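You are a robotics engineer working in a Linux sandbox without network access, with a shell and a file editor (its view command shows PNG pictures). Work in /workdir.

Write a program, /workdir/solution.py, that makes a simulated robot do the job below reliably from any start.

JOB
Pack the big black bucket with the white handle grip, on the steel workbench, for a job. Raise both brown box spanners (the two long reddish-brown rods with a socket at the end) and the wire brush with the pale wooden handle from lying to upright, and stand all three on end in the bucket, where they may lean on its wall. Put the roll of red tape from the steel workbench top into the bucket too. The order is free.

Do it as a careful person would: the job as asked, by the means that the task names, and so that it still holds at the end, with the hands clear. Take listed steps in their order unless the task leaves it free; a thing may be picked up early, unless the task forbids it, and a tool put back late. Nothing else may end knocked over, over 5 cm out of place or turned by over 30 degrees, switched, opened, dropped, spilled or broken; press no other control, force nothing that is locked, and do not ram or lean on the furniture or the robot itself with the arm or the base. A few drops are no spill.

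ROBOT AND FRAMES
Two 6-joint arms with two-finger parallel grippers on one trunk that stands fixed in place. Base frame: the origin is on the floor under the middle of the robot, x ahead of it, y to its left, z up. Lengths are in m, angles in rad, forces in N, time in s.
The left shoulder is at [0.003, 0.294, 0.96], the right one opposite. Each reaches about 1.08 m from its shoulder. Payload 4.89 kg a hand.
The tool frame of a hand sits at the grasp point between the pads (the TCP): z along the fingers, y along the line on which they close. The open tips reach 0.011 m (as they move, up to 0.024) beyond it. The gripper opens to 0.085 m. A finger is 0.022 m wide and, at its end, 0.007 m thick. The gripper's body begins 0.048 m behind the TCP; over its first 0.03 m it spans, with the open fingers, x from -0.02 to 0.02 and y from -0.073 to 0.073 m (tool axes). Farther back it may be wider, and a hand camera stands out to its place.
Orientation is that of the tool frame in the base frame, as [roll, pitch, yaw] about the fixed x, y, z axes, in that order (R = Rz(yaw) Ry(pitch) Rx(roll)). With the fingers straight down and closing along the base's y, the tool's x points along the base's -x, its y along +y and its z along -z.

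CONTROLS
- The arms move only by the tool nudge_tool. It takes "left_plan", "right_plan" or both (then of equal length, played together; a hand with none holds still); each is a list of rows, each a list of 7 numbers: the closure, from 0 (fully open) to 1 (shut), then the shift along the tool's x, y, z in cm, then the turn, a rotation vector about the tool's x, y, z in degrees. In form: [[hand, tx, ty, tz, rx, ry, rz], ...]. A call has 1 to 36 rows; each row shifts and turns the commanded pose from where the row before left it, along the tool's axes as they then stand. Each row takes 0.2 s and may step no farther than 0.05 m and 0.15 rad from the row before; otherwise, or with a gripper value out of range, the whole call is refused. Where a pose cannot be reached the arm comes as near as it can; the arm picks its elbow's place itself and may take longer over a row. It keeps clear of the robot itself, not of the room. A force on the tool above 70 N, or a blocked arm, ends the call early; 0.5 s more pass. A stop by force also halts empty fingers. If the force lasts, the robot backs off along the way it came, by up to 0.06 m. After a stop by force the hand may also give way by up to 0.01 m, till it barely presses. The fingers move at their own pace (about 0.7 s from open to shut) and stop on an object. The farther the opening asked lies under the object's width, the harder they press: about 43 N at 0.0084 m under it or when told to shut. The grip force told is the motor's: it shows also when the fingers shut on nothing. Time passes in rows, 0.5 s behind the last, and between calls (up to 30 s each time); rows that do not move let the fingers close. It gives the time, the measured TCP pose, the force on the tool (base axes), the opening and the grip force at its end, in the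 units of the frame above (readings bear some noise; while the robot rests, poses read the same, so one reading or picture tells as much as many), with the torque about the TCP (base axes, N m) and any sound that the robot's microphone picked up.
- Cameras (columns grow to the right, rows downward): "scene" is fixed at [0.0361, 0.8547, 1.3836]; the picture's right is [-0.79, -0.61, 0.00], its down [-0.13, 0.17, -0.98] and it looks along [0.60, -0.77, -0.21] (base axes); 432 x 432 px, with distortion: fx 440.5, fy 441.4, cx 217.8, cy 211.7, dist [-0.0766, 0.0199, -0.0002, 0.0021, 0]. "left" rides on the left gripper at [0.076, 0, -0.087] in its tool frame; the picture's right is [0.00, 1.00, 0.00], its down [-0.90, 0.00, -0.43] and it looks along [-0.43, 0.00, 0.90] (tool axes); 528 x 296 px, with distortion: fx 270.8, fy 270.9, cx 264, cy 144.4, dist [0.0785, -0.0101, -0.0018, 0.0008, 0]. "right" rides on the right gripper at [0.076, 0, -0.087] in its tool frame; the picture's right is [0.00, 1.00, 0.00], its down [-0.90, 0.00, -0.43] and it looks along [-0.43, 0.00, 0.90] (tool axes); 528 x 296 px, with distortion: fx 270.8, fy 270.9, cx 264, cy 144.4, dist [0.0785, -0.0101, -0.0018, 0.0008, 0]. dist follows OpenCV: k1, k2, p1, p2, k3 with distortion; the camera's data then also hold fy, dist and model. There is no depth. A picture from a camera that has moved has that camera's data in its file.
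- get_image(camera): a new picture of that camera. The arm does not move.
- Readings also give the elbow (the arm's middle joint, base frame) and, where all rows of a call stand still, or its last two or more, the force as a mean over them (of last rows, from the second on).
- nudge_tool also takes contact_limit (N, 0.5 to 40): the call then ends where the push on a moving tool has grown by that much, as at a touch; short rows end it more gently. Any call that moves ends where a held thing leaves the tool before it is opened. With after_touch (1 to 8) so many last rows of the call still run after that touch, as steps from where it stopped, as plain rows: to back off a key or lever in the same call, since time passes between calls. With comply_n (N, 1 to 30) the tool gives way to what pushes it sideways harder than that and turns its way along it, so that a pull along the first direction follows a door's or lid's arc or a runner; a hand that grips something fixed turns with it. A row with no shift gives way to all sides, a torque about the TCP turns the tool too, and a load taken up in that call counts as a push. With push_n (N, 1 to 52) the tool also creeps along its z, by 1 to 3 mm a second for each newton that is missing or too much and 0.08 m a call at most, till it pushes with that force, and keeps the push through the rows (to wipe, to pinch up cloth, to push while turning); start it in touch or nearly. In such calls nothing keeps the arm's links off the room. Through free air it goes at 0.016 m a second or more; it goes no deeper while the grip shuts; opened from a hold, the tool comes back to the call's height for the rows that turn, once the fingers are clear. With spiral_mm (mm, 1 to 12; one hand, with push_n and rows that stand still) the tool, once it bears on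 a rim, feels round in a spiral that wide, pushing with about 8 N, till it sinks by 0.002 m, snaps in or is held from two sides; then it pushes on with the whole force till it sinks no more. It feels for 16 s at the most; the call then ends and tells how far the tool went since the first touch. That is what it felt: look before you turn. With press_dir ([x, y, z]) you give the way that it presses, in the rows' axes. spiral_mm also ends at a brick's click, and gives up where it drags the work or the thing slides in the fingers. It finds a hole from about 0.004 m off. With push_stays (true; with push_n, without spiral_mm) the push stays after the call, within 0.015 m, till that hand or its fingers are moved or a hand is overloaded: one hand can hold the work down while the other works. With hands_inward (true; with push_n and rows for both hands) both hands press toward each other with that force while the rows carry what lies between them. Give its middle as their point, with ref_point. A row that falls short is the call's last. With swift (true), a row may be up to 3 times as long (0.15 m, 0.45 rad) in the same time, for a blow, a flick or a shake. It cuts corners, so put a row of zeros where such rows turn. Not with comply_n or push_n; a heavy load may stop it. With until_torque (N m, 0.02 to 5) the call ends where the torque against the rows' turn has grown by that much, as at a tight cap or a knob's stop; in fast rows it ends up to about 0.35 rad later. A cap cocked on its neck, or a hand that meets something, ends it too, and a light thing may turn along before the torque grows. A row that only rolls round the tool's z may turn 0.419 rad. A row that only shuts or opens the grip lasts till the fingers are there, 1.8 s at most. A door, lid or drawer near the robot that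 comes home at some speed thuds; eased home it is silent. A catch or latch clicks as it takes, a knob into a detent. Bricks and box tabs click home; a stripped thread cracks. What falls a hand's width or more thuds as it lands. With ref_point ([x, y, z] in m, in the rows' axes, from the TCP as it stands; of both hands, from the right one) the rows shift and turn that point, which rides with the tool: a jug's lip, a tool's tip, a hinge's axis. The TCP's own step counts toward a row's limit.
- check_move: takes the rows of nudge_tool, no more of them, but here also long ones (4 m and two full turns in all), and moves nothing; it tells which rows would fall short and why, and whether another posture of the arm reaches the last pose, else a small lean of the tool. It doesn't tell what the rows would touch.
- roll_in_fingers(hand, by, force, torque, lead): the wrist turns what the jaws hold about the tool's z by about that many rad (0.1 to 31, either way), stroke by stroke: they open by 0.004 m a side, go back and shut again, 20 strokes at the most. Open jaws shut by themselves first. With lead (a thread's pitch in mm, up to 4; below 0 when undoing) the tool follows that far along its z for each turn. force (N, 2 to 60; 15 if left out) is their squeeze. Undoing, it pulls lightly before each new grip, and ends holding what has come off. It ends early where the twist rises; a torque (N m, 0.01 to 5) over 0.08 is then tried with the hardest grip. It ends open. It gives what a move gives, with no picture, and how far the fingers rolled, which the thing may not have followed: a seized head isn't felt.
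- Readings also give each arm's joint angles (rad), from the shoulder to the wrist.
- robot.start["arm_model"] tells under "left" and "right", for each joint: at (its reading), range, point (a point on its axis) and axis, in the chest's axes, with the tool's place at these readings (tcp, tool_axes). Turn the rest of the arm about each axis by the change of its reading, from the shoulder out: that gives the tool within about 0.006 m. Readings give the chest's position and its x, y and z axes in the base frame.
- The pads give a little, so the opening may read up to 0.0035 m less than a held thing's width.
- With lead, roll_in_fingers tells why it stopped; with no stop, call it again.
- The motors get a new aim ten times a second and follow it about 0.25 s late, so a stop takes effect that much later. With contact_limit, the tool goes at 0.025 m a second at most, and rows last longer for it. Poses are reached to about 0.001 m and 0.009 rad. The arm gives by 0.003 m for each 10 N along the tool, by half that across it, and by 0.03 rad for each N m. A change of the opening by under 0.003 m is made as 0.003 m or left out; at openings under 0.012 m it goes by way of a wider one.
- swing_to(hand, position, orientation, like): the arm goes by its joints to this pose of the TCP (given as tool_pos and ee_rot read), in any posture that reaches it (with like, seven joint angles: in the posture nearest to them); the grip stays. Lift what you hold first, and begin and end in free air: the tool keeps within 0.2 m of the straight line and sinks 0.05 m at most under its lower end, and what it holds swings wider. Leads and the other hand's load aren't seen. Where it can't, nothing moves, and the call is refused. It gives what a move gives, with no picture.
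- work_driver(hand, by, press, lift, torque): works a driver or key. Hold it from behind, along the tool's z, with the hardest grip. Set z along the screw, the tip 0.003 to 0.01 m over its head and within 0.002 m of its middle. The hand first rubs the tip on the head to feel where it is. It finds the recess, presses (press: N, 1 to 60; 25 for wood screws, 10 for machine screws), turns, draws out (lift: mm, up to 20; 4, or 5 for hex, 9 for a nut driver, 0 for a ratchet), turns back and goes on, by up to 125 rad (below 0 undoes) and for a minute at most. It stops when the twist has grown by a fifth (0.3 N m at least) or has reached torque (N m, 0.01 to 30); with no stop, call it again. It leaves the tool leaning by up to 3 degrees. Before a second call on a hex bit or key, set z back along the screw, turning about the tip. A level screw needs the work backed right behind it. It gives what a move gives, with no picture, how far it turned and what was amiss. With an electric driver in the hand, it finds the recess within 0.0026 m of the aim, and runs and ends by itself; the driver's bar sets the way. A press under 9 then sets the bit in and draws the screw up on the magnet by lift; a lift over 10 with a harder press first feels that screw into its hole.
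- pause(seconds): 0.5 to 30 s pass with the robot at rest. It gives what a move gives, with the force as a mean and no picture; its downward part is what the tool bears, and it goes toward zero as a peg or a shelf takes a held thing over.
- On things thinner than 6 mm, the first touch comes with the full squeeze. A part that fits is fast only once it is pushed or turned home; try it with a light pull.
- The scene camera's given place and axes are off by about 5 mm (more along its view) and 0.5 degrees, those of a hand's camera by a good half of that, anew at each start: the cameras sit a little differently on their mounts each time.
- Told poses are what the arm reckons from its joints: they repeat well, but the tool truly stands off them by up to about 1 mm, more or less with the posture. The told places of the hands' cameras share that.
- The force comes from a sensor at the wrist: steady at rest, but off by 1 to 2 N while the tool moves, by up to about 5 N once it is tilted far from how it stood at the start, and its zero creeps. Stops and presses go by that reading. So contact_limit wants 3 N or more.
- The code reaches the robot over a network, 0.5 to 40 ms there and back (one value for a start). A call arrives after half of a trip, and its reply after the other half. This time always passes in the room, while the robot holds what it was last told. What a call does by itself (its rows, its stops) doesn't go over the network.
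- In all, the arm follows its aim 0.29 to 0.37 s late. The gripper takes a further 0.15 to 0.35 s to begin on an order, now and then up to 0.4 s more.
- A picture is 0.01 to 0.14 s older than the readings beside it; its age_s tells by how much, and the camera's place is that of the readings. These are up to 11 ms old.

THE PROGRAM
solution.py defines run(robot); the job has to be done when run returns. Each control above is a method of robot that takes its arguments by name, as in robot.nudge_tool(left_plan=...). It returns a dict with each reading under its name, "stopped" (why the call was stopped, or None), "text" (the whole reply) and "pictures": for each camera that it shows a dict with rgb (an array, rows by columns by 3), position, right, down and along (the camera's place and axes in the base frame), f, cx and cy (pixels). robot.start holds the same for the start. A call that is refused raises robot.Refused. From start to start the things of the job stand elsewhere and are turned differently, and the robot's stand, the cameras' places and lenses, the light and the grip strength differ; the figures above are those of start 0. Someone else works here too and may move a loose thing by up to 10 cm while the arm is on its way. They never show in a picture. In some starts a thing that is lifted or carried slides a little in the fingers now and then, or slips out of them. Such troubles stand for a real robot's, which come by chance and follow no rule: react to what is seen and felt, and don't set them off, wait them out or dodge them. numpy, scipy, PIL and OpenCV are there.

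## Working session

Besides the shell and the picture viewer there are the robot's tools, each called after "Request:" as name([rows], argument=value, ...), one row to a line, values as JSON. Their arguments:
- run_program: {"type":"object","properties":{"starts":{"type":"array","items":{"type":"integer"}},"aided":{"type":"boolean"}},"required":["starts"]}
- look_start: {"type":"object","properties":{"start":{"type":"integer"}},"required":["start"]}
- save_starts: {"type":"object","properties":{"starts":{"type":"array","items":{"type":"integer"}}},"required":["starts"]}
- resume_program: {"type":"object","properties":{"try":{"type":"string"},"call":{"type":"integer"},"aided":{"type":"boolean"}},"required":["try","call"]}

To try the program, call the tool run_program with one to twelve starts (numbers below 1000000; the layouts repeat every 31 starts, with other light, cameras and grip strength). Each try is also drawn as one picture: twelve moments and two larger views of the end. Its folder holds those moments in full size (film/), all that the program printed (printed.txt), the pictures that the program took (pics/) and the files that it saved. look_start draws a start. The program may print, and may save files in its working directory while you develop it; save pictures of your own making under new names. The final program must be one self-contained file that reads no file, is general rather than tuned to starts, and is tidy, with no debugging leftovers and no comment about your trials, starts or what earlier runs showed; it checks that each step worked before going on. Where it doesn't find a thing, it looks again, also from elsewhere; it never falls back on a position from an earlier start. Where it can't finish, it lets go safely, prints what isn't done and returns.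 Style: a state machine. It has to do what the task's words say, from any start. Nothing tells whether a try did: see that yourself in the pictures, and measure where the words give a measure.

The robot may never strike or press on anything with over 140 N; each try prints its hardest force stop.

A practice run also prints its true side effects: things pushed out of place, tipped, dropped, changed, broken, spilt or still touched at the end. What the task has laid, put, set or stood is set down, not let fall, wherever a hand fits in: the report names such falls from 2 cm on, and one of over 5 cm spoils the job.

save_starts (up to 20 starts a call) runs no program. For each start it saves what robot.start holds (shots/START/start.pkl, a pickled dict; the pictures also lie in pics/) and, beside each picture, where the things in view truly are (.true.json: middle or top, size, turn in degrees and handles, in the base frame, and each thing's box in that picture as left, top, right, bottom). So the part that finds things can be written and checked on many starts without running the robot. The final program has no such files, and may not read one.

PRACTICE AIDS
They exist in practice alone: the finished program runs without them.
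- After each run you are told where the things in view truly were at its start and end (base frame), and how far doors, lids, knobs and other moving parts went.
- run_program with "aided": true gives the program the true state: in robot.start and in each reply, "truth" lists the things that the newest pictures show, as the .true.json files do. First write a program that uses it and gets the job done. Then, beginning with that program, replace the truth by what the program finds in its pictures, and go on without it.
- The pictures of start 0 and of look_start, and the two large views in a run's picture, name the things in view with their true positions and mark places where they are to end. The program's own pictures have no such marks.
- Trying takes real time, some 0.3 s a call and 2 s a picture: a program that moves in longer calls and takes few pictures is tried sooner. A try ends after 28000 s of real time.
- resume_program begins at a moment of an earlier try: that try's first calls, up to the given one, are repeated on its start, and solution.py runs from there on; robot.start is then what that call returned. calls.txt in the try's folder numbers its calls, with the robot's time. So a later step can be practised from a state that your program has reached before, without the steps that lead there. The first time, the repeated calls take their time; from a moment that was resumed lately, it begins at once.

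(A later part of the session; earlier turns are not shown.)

View /workdir/runs/028_start234/film.png

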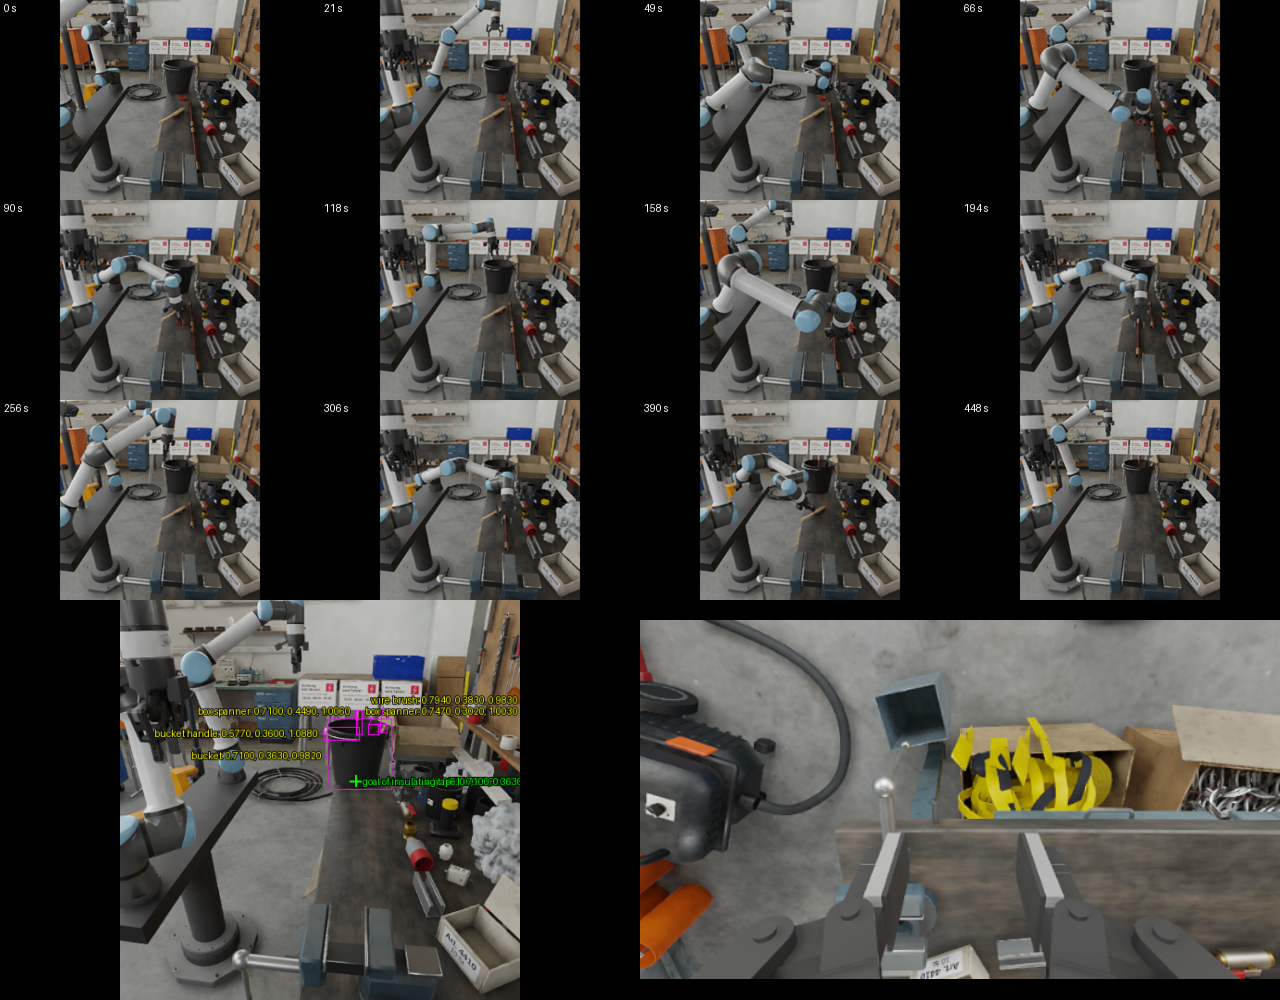

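```bash
cd /workdir && cmp solution.py dev/v2/final_v8.py && grep -n -i "start [0-9]\|trial\|earlier run\|debug\|open(\|pickle\|truth" solution.py; wc -l solution.py
```

```text
1477 solution.py
```

Request:
run_program(starts=[246,247,248,249,250,251,252,253,254,255,256,257])

```text
start 246: the program ran to its end; ended at 458 s after 174 calls; force stops 0; side effects: none; picture: runs/031_start246/film.png
truly, at the start (base frame, m): box spanner middle [0.716, -0.369, 0.865], turned -137.0 degrees; bucket middle [0.71, 0.41, 0.982], turned -90.0 degrees; box spanner middle [0.81, -0.035, 0.865], turned -90.0 degrees; wire brush middle [0.679, -0.081, 0.87], turned -52.0 degrees; insulating tape middle [0.802, 0.18, 0.859], turned -21.0 degrees; bucket handle middle [0.577, 0.41, 1.088], turned to 93.0 degrees (shut 93.0, open -93.0)
truly, at the end (base frame, m): box spanner middle [0.753, 0.337, 1.006], turned 122.0 degrees; bucket middle [0.709, 0.411, 0.982], turned -90.0 degrees; box spanner middle [0.709, 0.499, 1.007], turned 91.0 degrees; wire brush middle [0.794, 0.433, 0.983], turned -165.0 degrees; insulating tape middle [0.67, 0.402, 0.863], turned -109.0 degrees; bucket handle middle [0.576, 0.412, 1.088], turned to 93.0 degrees (shut 93.0, open -93.0)
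truly, parts that move: bucket handle turns from 93 (shut) to -93 (open) degrees: 93 at the start, 93 to 93 on the way, 93 at the end; bench vice jaw slides from 0 (shut) to 80 (open) mm: 60 at the start, 60 to 60 on the way, 60 at the end; ball valve lever turns from 0 (shut) to 90 (open) degrees: 0 at the start, 0 to 0 on the way, 0 at the end; carton flap turns from -90 (shut) to 172 (open) degrees: 115.6 at the start, 20 to 115.6 on the way, 115.6 at the end; bench vice screw turns from 0 (shut) to 4800 (open) degrees: 3600 at the start, 3600 to 3600 on the way, 3600 at the end; carton flap turns from -90 (shut) to 172 (open) degrees: 115.6 at the start, 115.6 to 115.6 on the way, 115.6 at the end; carton flap turns from -90 (shut) to 172 (open) degrees: 125.5 at the start, 125.5 to 125.5 on the way, 125.5 at the end
Done: the tape lies in the bucket, and the brush and both spanners stand in it.

start 247: the program ran to its end; ended at 520 s after 202 calls; force stops 0; side effects: none; picture: runs/031_start247/film.png
truly, at the start (base frame, m): box spanner middle [0.842, -0.462, 0.865], turned -82.0 degrees; bucket middle [0.76, 0.31, 0.982], turned -90.0 degrees; box spanner middle [0.86, -0.135, 0.865], turned -90.0 degrees; wire brush middle [0.77, -0.113, 0.87], turned 110.0 degrees; insulating tape middle [0.751, 0.111, 0.859], turned 12.0 degrees; bucket handle middle [0.627, 0.31, 1.088], turned to 93.0 degrees (shut 93.0, open -93.0)
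truly, at the end (base frame, m): box spanner middle [0.803, 0.237, 1.006], turned 121.0 degrees; bucket middle [0.759, 0.309, 0.982], turned -91.0 degrees; box spanner middle [0.761, 0.396, 1.006], turned -90.0 degrees; wire brush middle [0.851, 0.334, 0.984], turned -165.0 degrees; insulating tape middle [0.732, 0.299, 0.863], turned -37.0 degrees; bucket handle middle [0.626, 0.311, 1.088], turned to 93.0 degrees (shut 93.0, open -93.0)
truly, parts that move: bucket handle turns from 93 (shut) to -93 (open) degrees: 93 at the start, 93 to 93 on the way, 93 at the end; bench vice jaw slides from 0 (shut) to 80 (open) mm: 60 at the start, 60 to 60 on the way, 60 at the end; ball valve lever turns from 0 (shut) to 90 (open) degrees: 0 at the start, 0 to 0 on the way, 0 at the end; right workbench drawer slides from 0 (shut) to 360 (open) mm: 0 at the start, 0 to 0 on the way, 0 at the end; carton flap turns from -90 (shut) to 172 (open) degrees: 115.6 at the start, 20 to 115.6 on the way, 115.6 at the end; bench vice screw turns from 0 (shut) to 4800 (open) degrees: 3600 at the start, 3600 to 3600 on the way, 3600 at the end; carton flap turns from -90 (shut) to 172 (open) degrees: 115.6 at the start, 115.6 to 115.6 on the way, 115.6 at the end; carton flap turns from -90 (shut) to 172 (open) degrees: 125.5 at the start, 125.5 to 125.5 on the way, 125.5 at the end
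Setback: the spanner at (0.86, -0.14) is no longer there
Done: the tape lies in the bucket, and the brush and both spanners stand in it.

start 248: the program ran to its end; ended at 802 s after 323 calls; force stops 0; side effects: none; picture: runs/031_start248/film.png
truly, at the start (base frame, m): box spanner middle [0.853, -0.445, 0.865], turned -89.0 degrees; bucket middle [0.76, 0.36, 0.982], turned -90.0 degrees; box spanner middle [0.86, -0.085, 0.865], turned -90.0 degrees; wire brush middle [0.718, -0.137, 0.87], turned -75.0 degrees; insulating tape middle [0.756, 0.062, 0.859], turned 81.0 degrees; bucket handle middle [0.627, 0.36, 1.088], turned to 93.0 degrees (shut 93.0, open -93.0)
truly, at the end (base frame, m): box spanner middle [0.808, 0.286, 1.007], turned 122.0 degrees; bucket middle [0.76, 0.36, 0.982], turned -90.0 degrees; box spanner middle [0.764, 0.449, 1.007], turned -90.0 degrees; wire brush middle [0.846, 0.383, 0.983], turned -165.0 degrees; insulating tape middle [0.73, 0.347, 0.863], turned -26.0 degrees; bucket handle middle [0.628, 0.359, 1.088], turned to 93.0 degrees (shut 93.0, open -93.0)
truly, parts that move: bucket handle turns from 93 (shut) to -93 (open) degrees: 93 at the start, 93 to 93 on the way, 93 at the end; bench vice jaw slides from 0 (shut) to 80 (open) mm: 60 at the start, 60 to 60 on the way, 60 at the end; ball valve lever turns from 0 (shut) to 90 (open) degrees: 0 at the start, 0 to 0 on the way, 0 at the end; carton flap turns from -90 (shut) to 172 (open) degrees: 115.6 at the start, 20 to 115.6 on the way, 20 at the end; bench vice screw turns from 0 (shut) to 4800 (open) degrees: 3600 at the start, 3600 to 3600 on the way, 3600 at the end; carton flap turns from -90 (shut) to 172 (open) degrees: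 115.6 at the start, 115.6 to 115.6 on the way, 115.6 at the end; carton flap turns from -90 (shut) to 172 (open) degrees: 125.5 at the start, 125.5 to 125.5 on the way, 125.5 at the end; right workbench drawer slides from 0 (shut) to 360 (open) mm: 0 at the start, 0 to 0 on the way, 0 at the end
Setback: stopped in row 8 (left hand): the held thing left the tool; the commanded pose is now the measured one
Setback: stopped in row 4 (right hand): the held thing left the tool; the commanded pose is now the measured one
Setback: stopped in row 7 (left hand): the held thing left the tool; the commanded pose is now the measured one
Setback: stopped in row 9 (left hand): the held thing left the tool; the commanded pose is now the measured one
Setback: stopped in row 6 (left hand): the held thing left the tool; the commanded pose is now the measured one
Done: the tape lies in the bucket, and the brush and both spanners stand in it.

start 249: the program ran to its end; ended at 491 s after 188 calls; force stops 0; side effects: none; picture: runs/031_start249/film.png
truly, at the start (base frame, m): box spanner middle [0.81, -0.415, 0.865], turned -90.0 degrees; bucket middle [0.71, 0.36, 0.982], turned -90.0 degrees; box spanner middle [0.807, -0.011, 0.865], turned 91.0 degrees; wire brush middle [0.74, -0.048, 0.87], turned -84.0 degrees; insulating tape middle [0.703, 0.164, 0.859], turned -67.0 degrees; bucket handle middle [0.577, 0.36, 1.088], turned to 93.0 degrees (shut 93.0, open -93.0)
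truly, at the end (base frame, m): box spanner middle [0.714, 0.445, 1.006], turned -91.0 degrees; bucket middle [0.71, 0.36, 0.982], turned -90.0 degrees; box spanner middle [0.756, 0.284, 1.007], turned -59.0 degrees; wire brush middle [0.795, 0.38, 0.983], turned -165.0 degrees; insulating tape middle [0.691, 0.339, 0.863], turned -27.0 degrees; bucket handle middle [0.577, 0.36, 1.088], turned to 93.0 degrees (shut 93.0, open -93.0)
truly, parts that move: bucket handle turns from 93 (shut) to -93 (open) degrees: 93 at the start, 93 to 93 on the way, 93 at the end; bench vice jaw slides from 0 (shut) to 80 (open) mm: 60 at the start, 60 to 60 on the way, 60 at the end; ball valve lever turns from 0 (shut) to 90 (open) degrees: 0 at the start, 0 to 0 on the way, 0 at the end; carton flap turns from -90 (shut) to 172 (open) degrees: 115.6 at the start, 20 to 115.6 on the way, 20 at the end; carton flap turns from -90 (shut) to 172 (open) degrees: 115.6 at the start, 115.6 to 115.6 on the way, 115.6 at the end; carton flap turns from -90 (shut) to 172 (open) degrees: 125.5 at the start, 125.5 to 125.5 on the way, 125.5 at the end; bench vice screw turns from 0 (shut) to 4800 (open) degrees: 3600 at the start, 3600 to 3600 on the way, 3600 at the end
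Done: the tape lies in the bucket, and the brush and both spanners stand in it.

start 250: the program ran to its end; ended at 527 s after 217 calls; force stops 0; side effects: none; picture: runs/031_start250/film.png
truly, at the start (base frame, m): box spanner middle [0.76, -0.415, 0.865], turned -90.0 degrees; bucket middle [0.66, 0.36, 0.982], turned -90.0 degrees; box spanner middle [0.76, -0.085, 0.865], turned -90.0 degrees; wire brush middle [0.667, -0.174, 0.87], turned 83.0 degrees; insulating tape middle [0.625, 0.109, 0.859], turned 56.0 degrees; bucket handle middle [0.527, 0.36, 1.088], turned to 93.0 degrees (shut 93.0, open -93.0)
truly, at the end (base frame, m): box spanner middle [0.701, 0.287, 1.007], turned 120.0 degrees; bucket middle [0.66, 0.363, 0.982], turned -89.0 degrees; box spanner middle [0.656, 0.45, 1.007], turned -90.0 degrees; wire brush middle [0.739, 0.383, 0.982], turned -165.0 degrees; insulating tape middle [0.624, 0.347, 0.863], turned -99.0 degrees; bucket handle middle [0.528, 0.36, 1.088], turned to 93.0 degrees (shut 93.0, open -93.0); bench vice jaw middle [0.614, -0.68, 0.953], slid to 0.06 (shut 0.0, open 0.08)
truly, parts that move: bucket handle turns from 93 (shut) to -93 (open) degrees: 93 at the start, 93 to 93 on the way, 93 at the end; bench vice jaw slides from 0 (shut) to 80 (open) mm: 60 at the start, 60 to 60 on the way, 60 at the end; ball valve lever turns from 0 (shut) to 90 (open) degrees: 0 at the start, 0 to 0 on the way, 0 at the end; carton flap turns from -90 (shut) to 172 (open) degrees: 115.6 at the start, 20 to 115.6 on the way, 20 at the end; carton flap turns from -90 (shut) to 172 (open) degrees: 115.6 at the start, 115.6 to 115.6 on the way, 115.6 at the end; carton flap turns from -90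 (shut) to 172 (open) degrees: 125.5 at the start, 125.5 to 125.5 on the way, 125.5 at the end
Setback: the tape at (0.63, 0.11) is no longer there
Setback: stopped in row 4 (right hand): the held thing left the tool; the commanded pose is now the measured one
Done: the tape lies in the bucket, and the brush and both spanners stand in it.

start 251: the program ran to its end; ended at 671 s after 274 calls; force stops 0; side effects: none; picture: runs/031_start251/film.png
truly, at the start (base frame, m): box spanner middle [0.729, -0.455, 0.865], turned -109.0 degrees; bucket middle [0.71, 0.31, 0.982], turned -90.0 degrees; box spanner middle [0.738, -0.131, 0.865], turned -75.0 degrees; wire brush middle [0.632, -0.132, 0.87], turned -83.0 degrees; insulating tape middle [0.805, 0.093, 0.859], turned 19.0 degrees; bucket handle middle [0.577, 0.31, 1.088], turned to 93.0 degrees (shut 93.0, open -93.0)
truly, at the end (base frame, m): box spanner middle [0.759, 0.238, 1.007], turned 124.0 degrees; bucket middle [0.71, 0.311, 0.982], turned -90.0 degrees; box spanner middle [0.714, 0.396, 1.006], turned -89.0 degrees; wire brush middle [0.798, 0.333, 0.984], turned -165.0 degrees; insulating tape middle [0.689, 0.295, 0.863], turned -47.0 degrees; bucket handle middle [0.577, 0.311, 1.088], turned to 93.0 degrees (shut 93.0, open -93.0)
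truly, parts that move: bucket handle turns from 93 (shut) to -93 (open) degrees: 93 at the start, 93 to 93 on the way, 93 at the end; bench vice jaw slides from 0 (shut) to 80 (open) mm: 60 at the start, 60 to 60 on the way, 60 at the end; ball valve lever turns from 0 (shut) to 90 (open) degrees: 0 at the start, 0 to 0 on the way, 0 at the end; carton flap turns from -90 (shut) to 172 (open) degrees: 115.6 at the start, 20 to 115.6 on the way, 20 at the end; bench vice screw turns from 0 (shut) to 4800 (open) degrees: 3600 at the start, 3600 to 3600 on the way, 3600 at the end; carton flap turns from -90 (shut) to 172 (open) degrees: 115.6 at the start, 115.6 to 115.6 on the way, 115.6 at the end; carton flap turns from -90 (shut) to 172 (open) degrees: 125.5 at the start, 125.5 to 125.5 on the way, 125.5 at the end
Setback: stopped in row 3 (left hand): the held thing left the tool; the commanded pose is now the measured one
Setback: the fingers met something at the brush at (0.63, -0.13)
Setback: the fingers met something at the brush at (0.63, -0.13)
Setback: stopped in row 7 (right hand): the held thing left the tool; the commanded pose is now the measured one
Setback: stopped in row 7 (left hand): the held thing left the tool; the commanded pose is now the measured one
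Done: the tape lies in the bucket, and the brush and both spanners stand in it.

start 252: the program ran to its end; ended at 495 s after 200 calls; force stops 0; side effects: none; picture: runs/031_start252/film.png
truly, at the start (base frame, m): box spanner middle [0.713, -0.443, 0.865], turned -118.0 degrees; bucket middle [0.66, 0.41, 0.982], turned -90.0 degrees; box spanner middle [0.76, -0.035, 0.865], turned -90.0 degrees; wire brush middle [0.602, -0.002, 0.87], turned -101.0 degrees; insulating tape middle [0.691, 0.129, 0.859], turned 79.0 degrees; bucket handle middle [0.527, 0.41, 1.088], turned to 93.0 degrees (shut 93.0, open -93.0)
truly, at the end (base frame, m): box spanner middle [0.704, 0.34, 1.006], turned 123.0 degrees; bucket middle [0.659, 0.412, 0.982], turned -90.0 degrees; box spanner middle [0.656, 0.5, 1.007], turned 90.0 degrees; wire brush middle [0.742, 0.434, 0.983], turned -165.0 degrees; insulating tape middle [0.618, 0.401, 0.863], turned 20.0 degrees; bucket handle middle [0.526, 0.411, 1.088], turned to 93.0 degrees (shut 93.0, open -93.0); bench vice jaw middle [0.614, -0.63, 0.953], slid to 0.06 (shut 0.0, open 0.08); bench vice screw middle [0.474, -0.63, 0.874], turned to 3600.0 degrees (shut 0.0, open 4800.0)
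truly, parts that move: bucket handle turns from 93 (shut) to -93 (open) degrees: 93 at the start, 93 to 93 on the way, 93 at the end; bench vice jaw slides from 0 (shut) to 80 (open) mm: 60 at the start, 60 to 60 on the way, 60 at the end; bench vice screw turns from 0 (shut) to 4800 (open) degrees: 3600 at the start, 3600 to 3600 on the way, 3600 at the end; ball valve lever turns from 0 (shut) to 90 (open) degrees: 0 at the start, 0 to 0 on the way, 0 at the end; carton flap turns from -90 (shut) to 172 (open) degrees: 115.6 at the start, 20 to 115.6 on the way, 115.6 at the end; carton flap turns from -90 (shut) to 172 (open) degrees: 115.6 at the start, 115.6 to 115.6 on the way, 115.6 at the end; carton flap turns from -90 (shut) to 172 (open) degrees: 125.5 at the start, 125.5 to 125.5 on the way, 125.5 at the end
Setback: the spanner at (0.72, -0.44) is no longer there
Done: the tape lies in the bucket, and the brush and both spanners stand in it.

start 253: the program ran to its end; ended at 511 s after 205 calls; force stops 0; side effects: none; picture: runs/031_start253/film.png
truly, at the start (base frame, m): box spanner middle [0.81, -0.415, 0.865], turned -90.0 degrees; bucket middle [0.71, 0.36, 0.982], turned -90.0 degrees; box spanner middle [0.829, -0.001, 0.865], turned -88.0 degrees; wire brush middle [0.726, -0.076, 0.87], turned 82.0 degrees; insulating tape middle [0.639, 0.151, 0.859], turned -50.0 degrees; bucket handle middle [0.577, 0.36, 1.088], turned to 93.0 degrees (shut 93.0, open -93.0)
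truly, at the end (base frame, m): box spanner middle [0.756, 0.288, 1.007], turned 126.0 degrees; bucket middle [0.71, 0.361, 0.982], turned -90.0 degrees; box spanner middle [0.709, 0.447, 1.006], turned -89.0 degrees; wire brush middle [0.794, 0.381, 0.983], turned -165.0 degrees; insulating tape middle [0.677, 0.344, 0.863], turned -72.0 degrees; bucket handle middle [0.577, 0.361, 1.088], turned to 93.0 degrees (shut 93.0, open -93.0)
truly, parts that move: bucket handle turns from 93 (shut) to -93 (open) degrees: 93 at the start, 93 to 93 on the way, 93 at the end; bench vice jaw slides from 0 (shut) to 80 (open) mm: 60 at the start, 60 to 60 on the way, 60 at the end; ball valve lever turns from 0 (shut) to 90 (open) degrees: 0 at the start, 0 to 0 on the way, 0 at the end; left workbench drawer slides from 0 (shut) to 360 (open) mm: 0 at the start, 0 to 0 on the way, 0 at the end; carton flap turns from -90 (shut) to 172 (open) degrees: 115.6 at the start, 20 to 115.6 on the way, 20 at the end; carton flap turns from -90 (shut) to 172 (open) degrees: 115.6 at the start, 115.6 to 115.6 on the way, 115.6 at the end; carton flap turns from -90 (shut) to 172 (open) degrees: 125.5 at the start, 125.5 to 125.5 on the way, 125.5 at the end
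Setback: stopped in row 5 (right hand): the held thing left the tool; the commanded pose is now the measured one
Done: the tape lies in the bucket, and the brush and both spanners stand in it.

start 254: the program ran to its end; ended at 482 s after 189 calls; force stops 0; side effects: none; picture: runs/031_start254/film.png
truly, at the start (base frame, m): box spanner middle [0.747, -0.442, 0.865], turned -95.0 degrees; bucket middle [0.71, 0.36, 0.982], turned -90.0 degrees; box spanner middle [0.81, -0.085, 0.865], turned -90.0 degrees; wire brush middle [0.715, -0.083, 0.87], turned -85.0 degrees; insulating tape middle [0.768, 0.122, 0.859], turned 171.0 degrees; bucket handle middle [0.577, 0.36, 1.088], turned to 93.0 degrees (shut 93.0, open -93.0)
truly, at the end (base frame, m): box spanner middle [0.757, 0.285, 1.007], turned 124.0 degrees; bucket middle [0.71, 0.36, 0.982], turned -90.0 degrees; box spanner middle [0.713, 0.448, 1.007], turned -92.0 degrees; wire brush middle [0.794, 0.38, 0.983], turned -165.0 degrees; insulating tape middle [0.68, 0.347, 0.863], turned 153.0 degrees; bucket handle middle [0.577, 0.36, 1.088], turned to 93.0 degrees (shut 93.0, open -93.0)
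truly, parts that move: bucket handle turns from 93 (shut) to -93 (open) degrees: 93 at the start, 93 to 93 on the way, 93 at the end; bench vice jaw slides from 0 (shut) to 80 (open) mm: 60 at the start, 60 to 60 on the way, 60 at the end; ball valve lever turns from 0 (shut) to 90 (open) degrees: 0 at the start, 0 to 0 on the way, 0 at the end; right workbench drawer slides from 0 (shut) to 360 (open) mm: 0 at the start, 0 to 0 on the way, 0 at the end; carton flap turns from -90 (shut) to 172 (open) degrees: 115.6 at the start, 20 to 115.6 on the way, 20 at the end; bench vice screw turns from 0 (shut) to 4800 (open) degrees: 3600 at the start, 3600 to 3600 on the way, 3600 at the end; carton flap turns from -90 (shut) to 172 (open) degrees: 115.6 at the start, 115.6 to 115.6 on the way, 115.6 at the end; carton flap turns from -90 (shut) to 172 (open) degrees: 125.5 at the start, 125.5 to 125.5 on the way, 125.5 at the end
Done: the tape lies in the bucket, and the brush and both spanners stand in it.

start 255: the program ran to its end; ended at 506 s after 202 calls; force stops 0; side effects: none; picture: runs/031_start255/film.png
truly, at the start (base frame, m): box spanner middle [0.76, -0.415, 0.865], turned -90.0 degrees; bucket middle [0.66, 0.36, 0.982], turned -90.0 degrees; box spanner middle [0.76, -0.085, 0.865], turned -90.0 degrees; wire brush middle [0.615, -0.164, 0.87], turned 79.0 degrees; insulating tape middle [0.609, 0.105, 0.859], turned 170.0 degrees; bucket handle middle [0.527, 0.36, 1.088], turned to 93.0 degrees (shut 93.0, open -93.0)
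truly, at the end (base frame, m): box spanner middle [0.705, 0.284, 1.007], turned 120.0 degrees; bucket middle [0.66, 0.36, 0.982], turned -90.0 degrees; box spanner middle [0.663, 0.446, 1.006], turned -92.0 degrees; wire brush middle [0.744, 0.378, 0.983], turned -165.0 degrees; insulating tape middle [0.627, 0.34, 0.863], turned -180.0 degrees; bucket handle middle [0.527, 0.36, 1.088], turned to 93.0 degrees (shut 93.0, open -93.0); bench vice jaw middle [0.614, -0.68, 0.953], slid to 0.06 (shut 0.0, open 0.08)
truly, parts that move: bucket handle turns from 93 (shut) to -93 (open) degrees: 93 at the start, 93 to 93 on the way, 93 at the end; bench vice jaw slides from 0 (shut) to 80 (open) mm: 60 at the start, 60 to 60 on the way, 60 at the end; ball valve lever turns from 0 (shut) to 90 (open) degrees: 0 at the start, 0 to 0 on the way, 0 at the end; carton flap turns from -90 (shut) to 172 (open) degrees: 115.6 at the start, 20 to 115.6 on the way, 20 at the end; bench vice screw turns from 0 (shut) to 4800 (open) degrees: 3600 at the start, 3600 to 3600 on the way, 3600 at the end; carton flap turns from -90 (shut) to 172 (open) degrees: 115.6 at the start, 115.6 to 115.6 on the way, 115.6 at the end; carton flap turns from -90 (shut) to 172 (open) degrees: 125.5 at the start, 125.5 to 125.5 on the way, 125.5 at the end
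Setback: the tape at (0.69, -0.19) is no longer there
Done: the tape lies in the bucket, and the brush and both spanners stand in it.

start 256: the program ran to its end; ended at 479 s after 189 calls; force stops 0; side effects: none; picture: runs/031_start256/film.png
truly, at the start (base frame, m): box spanner middle [0.814, -0.474, 0.865], turned -106.0 degrees; bucket middle [0.76, 0.31, 0.982], turned -90.0 degrees; box spanner middle [0.86, -0.135, 0.865], turned -90.0 degrees; wire brush middle [0.71, -0.189, 0.87], turned 97.0 degrees; insulating tape middle [0.718, 0.035, 0.859], turned 90.0 degrees; bucket handle middle [0.627, 0.31, 1.088], turned to 93.0 degrees (shut 93.0, open -93.0)
truly, at the end (base frame, m): box spanner middle [0.803, 0.235, 1.007], turned 119.0 degrees; bucket middle [0.758, 0.309, 0.982], turned -91.0 degrees; box spanner middle [0.76, 0.396, 1.006], turned -90.0 degrees; wire brush middle [0.842, 0.331, 0.983], turned -165.0 degrees; insulating tape middle [0.729, 0.293, 0.863], turned 28.0 degrees; bucket handle middle [0.625, 0.312, 1.088], turned to 93.0 degrees (shut 93.0, open -93.0)
truly, parts that move: bucket handle turns from 93 (shut) to -93 (open) degrees: 93 at the start, 93 to 93 on the way, 93 at the end; bench vice jaw slides from 0 (shut) to 80 (open) mm: 60 at the start, 60 to 60 on the way, 60 at the end; ball valve lever turns from 0 (shut) to 90 (open) degrees: 0 at the start, 0 to 0 on the way, 0 at the end; left workbench drawer slides from 0 (shut) to 360 (open) mm: 0 at the start, 0 to 0 on the way, 0 at the end; right workbench drawer slides from 0 (shut) to 360 (open) mm: 0 at the start, 0 to 0 on the way, 0 at the end; carton flap turns from -90 (shut) to 172 (open) degrees: 115.6 at the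 start, 20 to 115.6 on the way, 115.6 at the end; bench vice screw turns from 0 (shut) to 4800 (open) degrees: 3600 at the start, 3600 to 3600 on the way, 3600 at the end; carton flap turns from -90 (shut) to 172 (open) degrees: 115.6 at the start, 115.6 to 115.6 on the way, 115.6 at the end
Done: the tape lies in the bucket, and the brush and both spanners stand in it.

start 257: the program ran to its end; ended at 722 s after 296 calls; force stops 0; side effects: none; picture: runs/031_start257/film.png
truly, at the start (base frame, m): box spanner middle [0.674, -0.379, 0.865], turned -119.0 degrees; bucket middle [0.66, 0.41, 0.982], turned -90.0 degrees; box spanner middle [0.755, -0.029, 0.865], turned -90.0 degrees; wire brush middle [0.599, 0.001, 0.87], turned 86.0 degrees; insulating tape middle [0.763, 0.192, 0.859], turned 63.0 degrees; bucket handle middle [0.527, 0.41, 1.088], turned to 93.0 degrees (shut 93.0, open -93.0)
truly, at the end (base frame, m): box spanner middle [0.7, 0.336, 1.007], turned 121.0 degrees; bucket middle [0.658, 0.412, 0.982], turned -90.0 degrees; box spanner middle [0.659, 0.504, 1.008], turned 88.0 degrees; wire brush middle [0.748, 0.434, 0.984], turned -165.0 degrees; insulating tape middle [0.618, 0.398, 0.863], turned 18.0 degrees; bucket handle middle [0.525, 0.412, 1.088], turned to 93.0 degrees (shut 93.0, open -93.0); bench vice jaw middle [0.614, -0.63, 0.953], slid to 0.06 (shut 0.0, open 0.08); bench vice screw middle [0.474, -0.63, 0.874], turned to 3600.0 degrees (shut 0.0, open 4800.0)
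truly, parts that move: bucket handle turns from 93 (shut) to -93 (open) degrees: 93 at the start, 93 to 93 on the way, 93 at the end; bench vice jaw slides from 0 (shut) to 80 (open) mm: 60 at the start, 60 to 60 on the way, 60 at the end; bench vice screw turns from 0 (shut) to 4800 (open) degrees: 3600 at the start, 3600 to 3600 on the way, 3600 at the end; ball valve lever turns from 0 (shut) to 90 (open) degrees: 0 at the start, 0 to 0 on the way, 0 at the end; carton flap turns from -90 (shut) to 172 (open) degrees: 115.6 at the start, 20 to 115.6 on the way, 115.6 at the end; carton flap turns from -90 (shut) to 172 (open) degrees: 115.6 at the start, 115.6 to 115.6 on the way, 115.6 at the end; carton flap turns from -90 (shut) to 172 (open) degrees: 125.5 at the start, 125.5 to 125.5 on the way, 125.5 at the end
Setback: the tape at (0.77, 0.19) is no longer there
Setback: stopped in row 8 (right hand): the held thing left the tool; the commanded pose is now the measured one
Setback: stopped in row 4 (right hand): the held thing left the tool; the commanded pose is now the measured one
Setback: stopped in row 5 (left hand): the held thing left the tool; the commanded pose is now the measured one
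Setback: stopped in row 5 (left hand): the held thing left the tool; the commanded pose is now the measured one
Setback: stopped in row 9 (left hand): the held thing left the tool; the commanded pose is now the measured one
Done: the tape lies in the bucket, and the brush and both spanners stand in it.
```

```bash
cd /workdir; cmp solution.py dev/v2/final_v8.py && echo same; cat runs/028_*/printed.txt runs/031_*/printed.txt | sed -E 's/stopped in row [0-9]+ \([a-z]+ hand\): //; s/ at \([-0-9., ]+\)//; s/;.*//' | sort | uniq -c | sort -rn; grep -l "left the tool" runs/028_*/printed.txt runs/031_*/printed.txt | wc -l; python3 - <<'EOF'
from PIL import Image, ImageDraw
import glob
ds=sorted(glob.glob('/workdir/runs/031_start*'))
im=Image.new('RGB',(4*380,3*296))
for i,d in enumerate(ds):
    f=sorted(glob.glob(d+'/pics/*_left.png'))[-1]
    a=Image.open(f).convert('RGB').crop((74,0,454,296)); ImageDraw.Draw(a).text((3,3),d[-3:],fill=(255,255,0)); im.paste(a,(i%4*380,i//4*296))
im.save('/workdir/v/a.png')
EOF
```

```text
same
     25 Setback: the held thing left the tool
     23 Done: the tape lies in the bucket, and the brush and both spanners stand in it.
      4 Setback: the tape is no longer there
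      3 Setback: the spanner is no longer there
      2 Setback: the fingers met something at the tape
      2 Setback: the fingers met something at the brush
      1 Setback: the tape is not in the fingers
      1 Setback: the right hand fell short of its goal
      1 Not done, not seen in the bucket: tape
10
```

View /workdir/v/a.png

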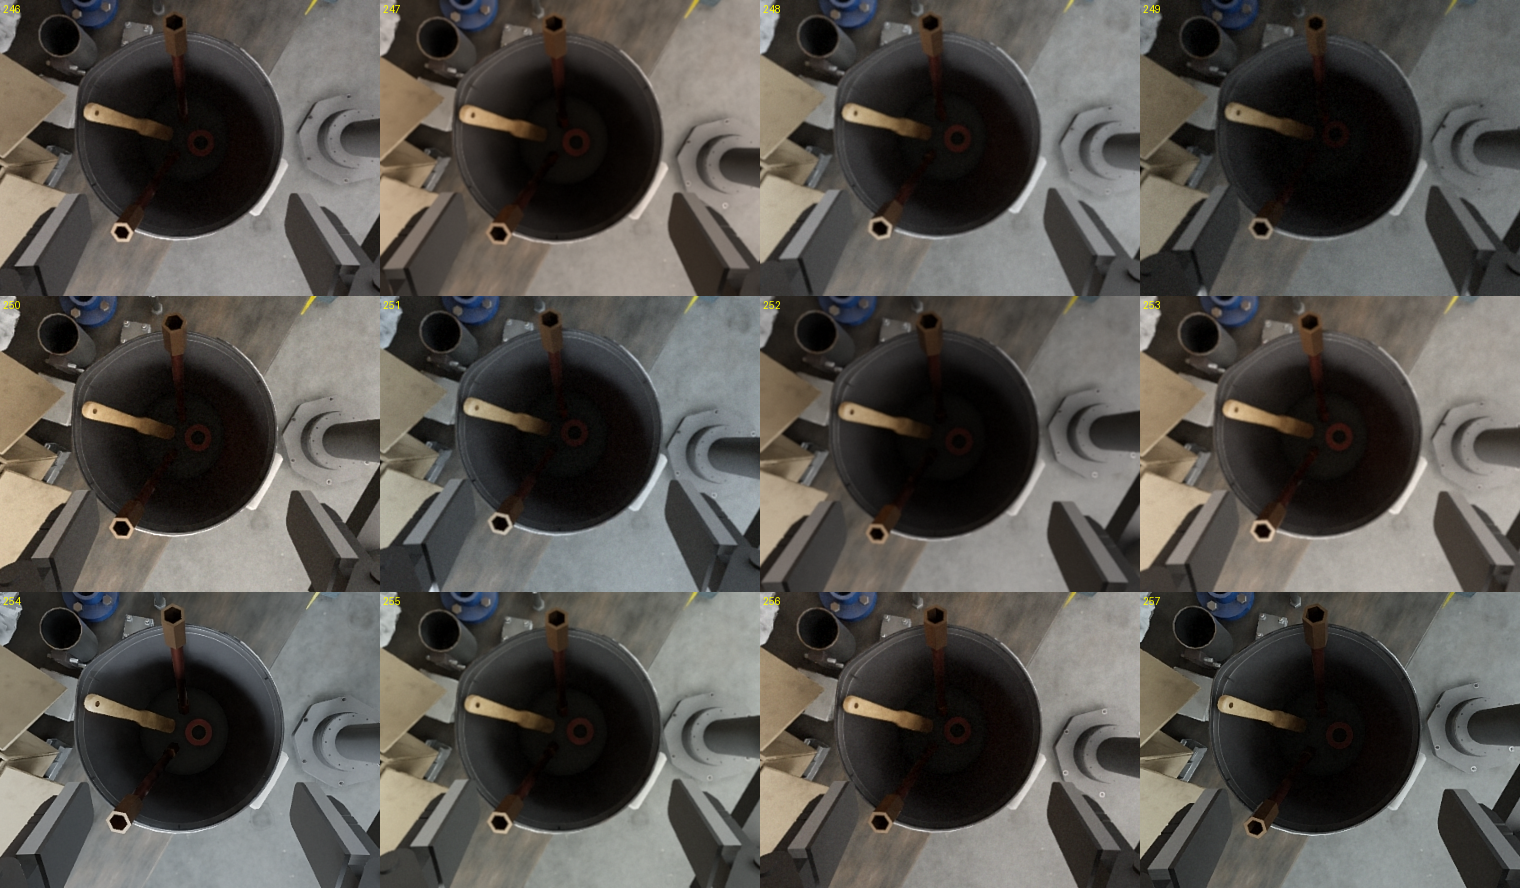

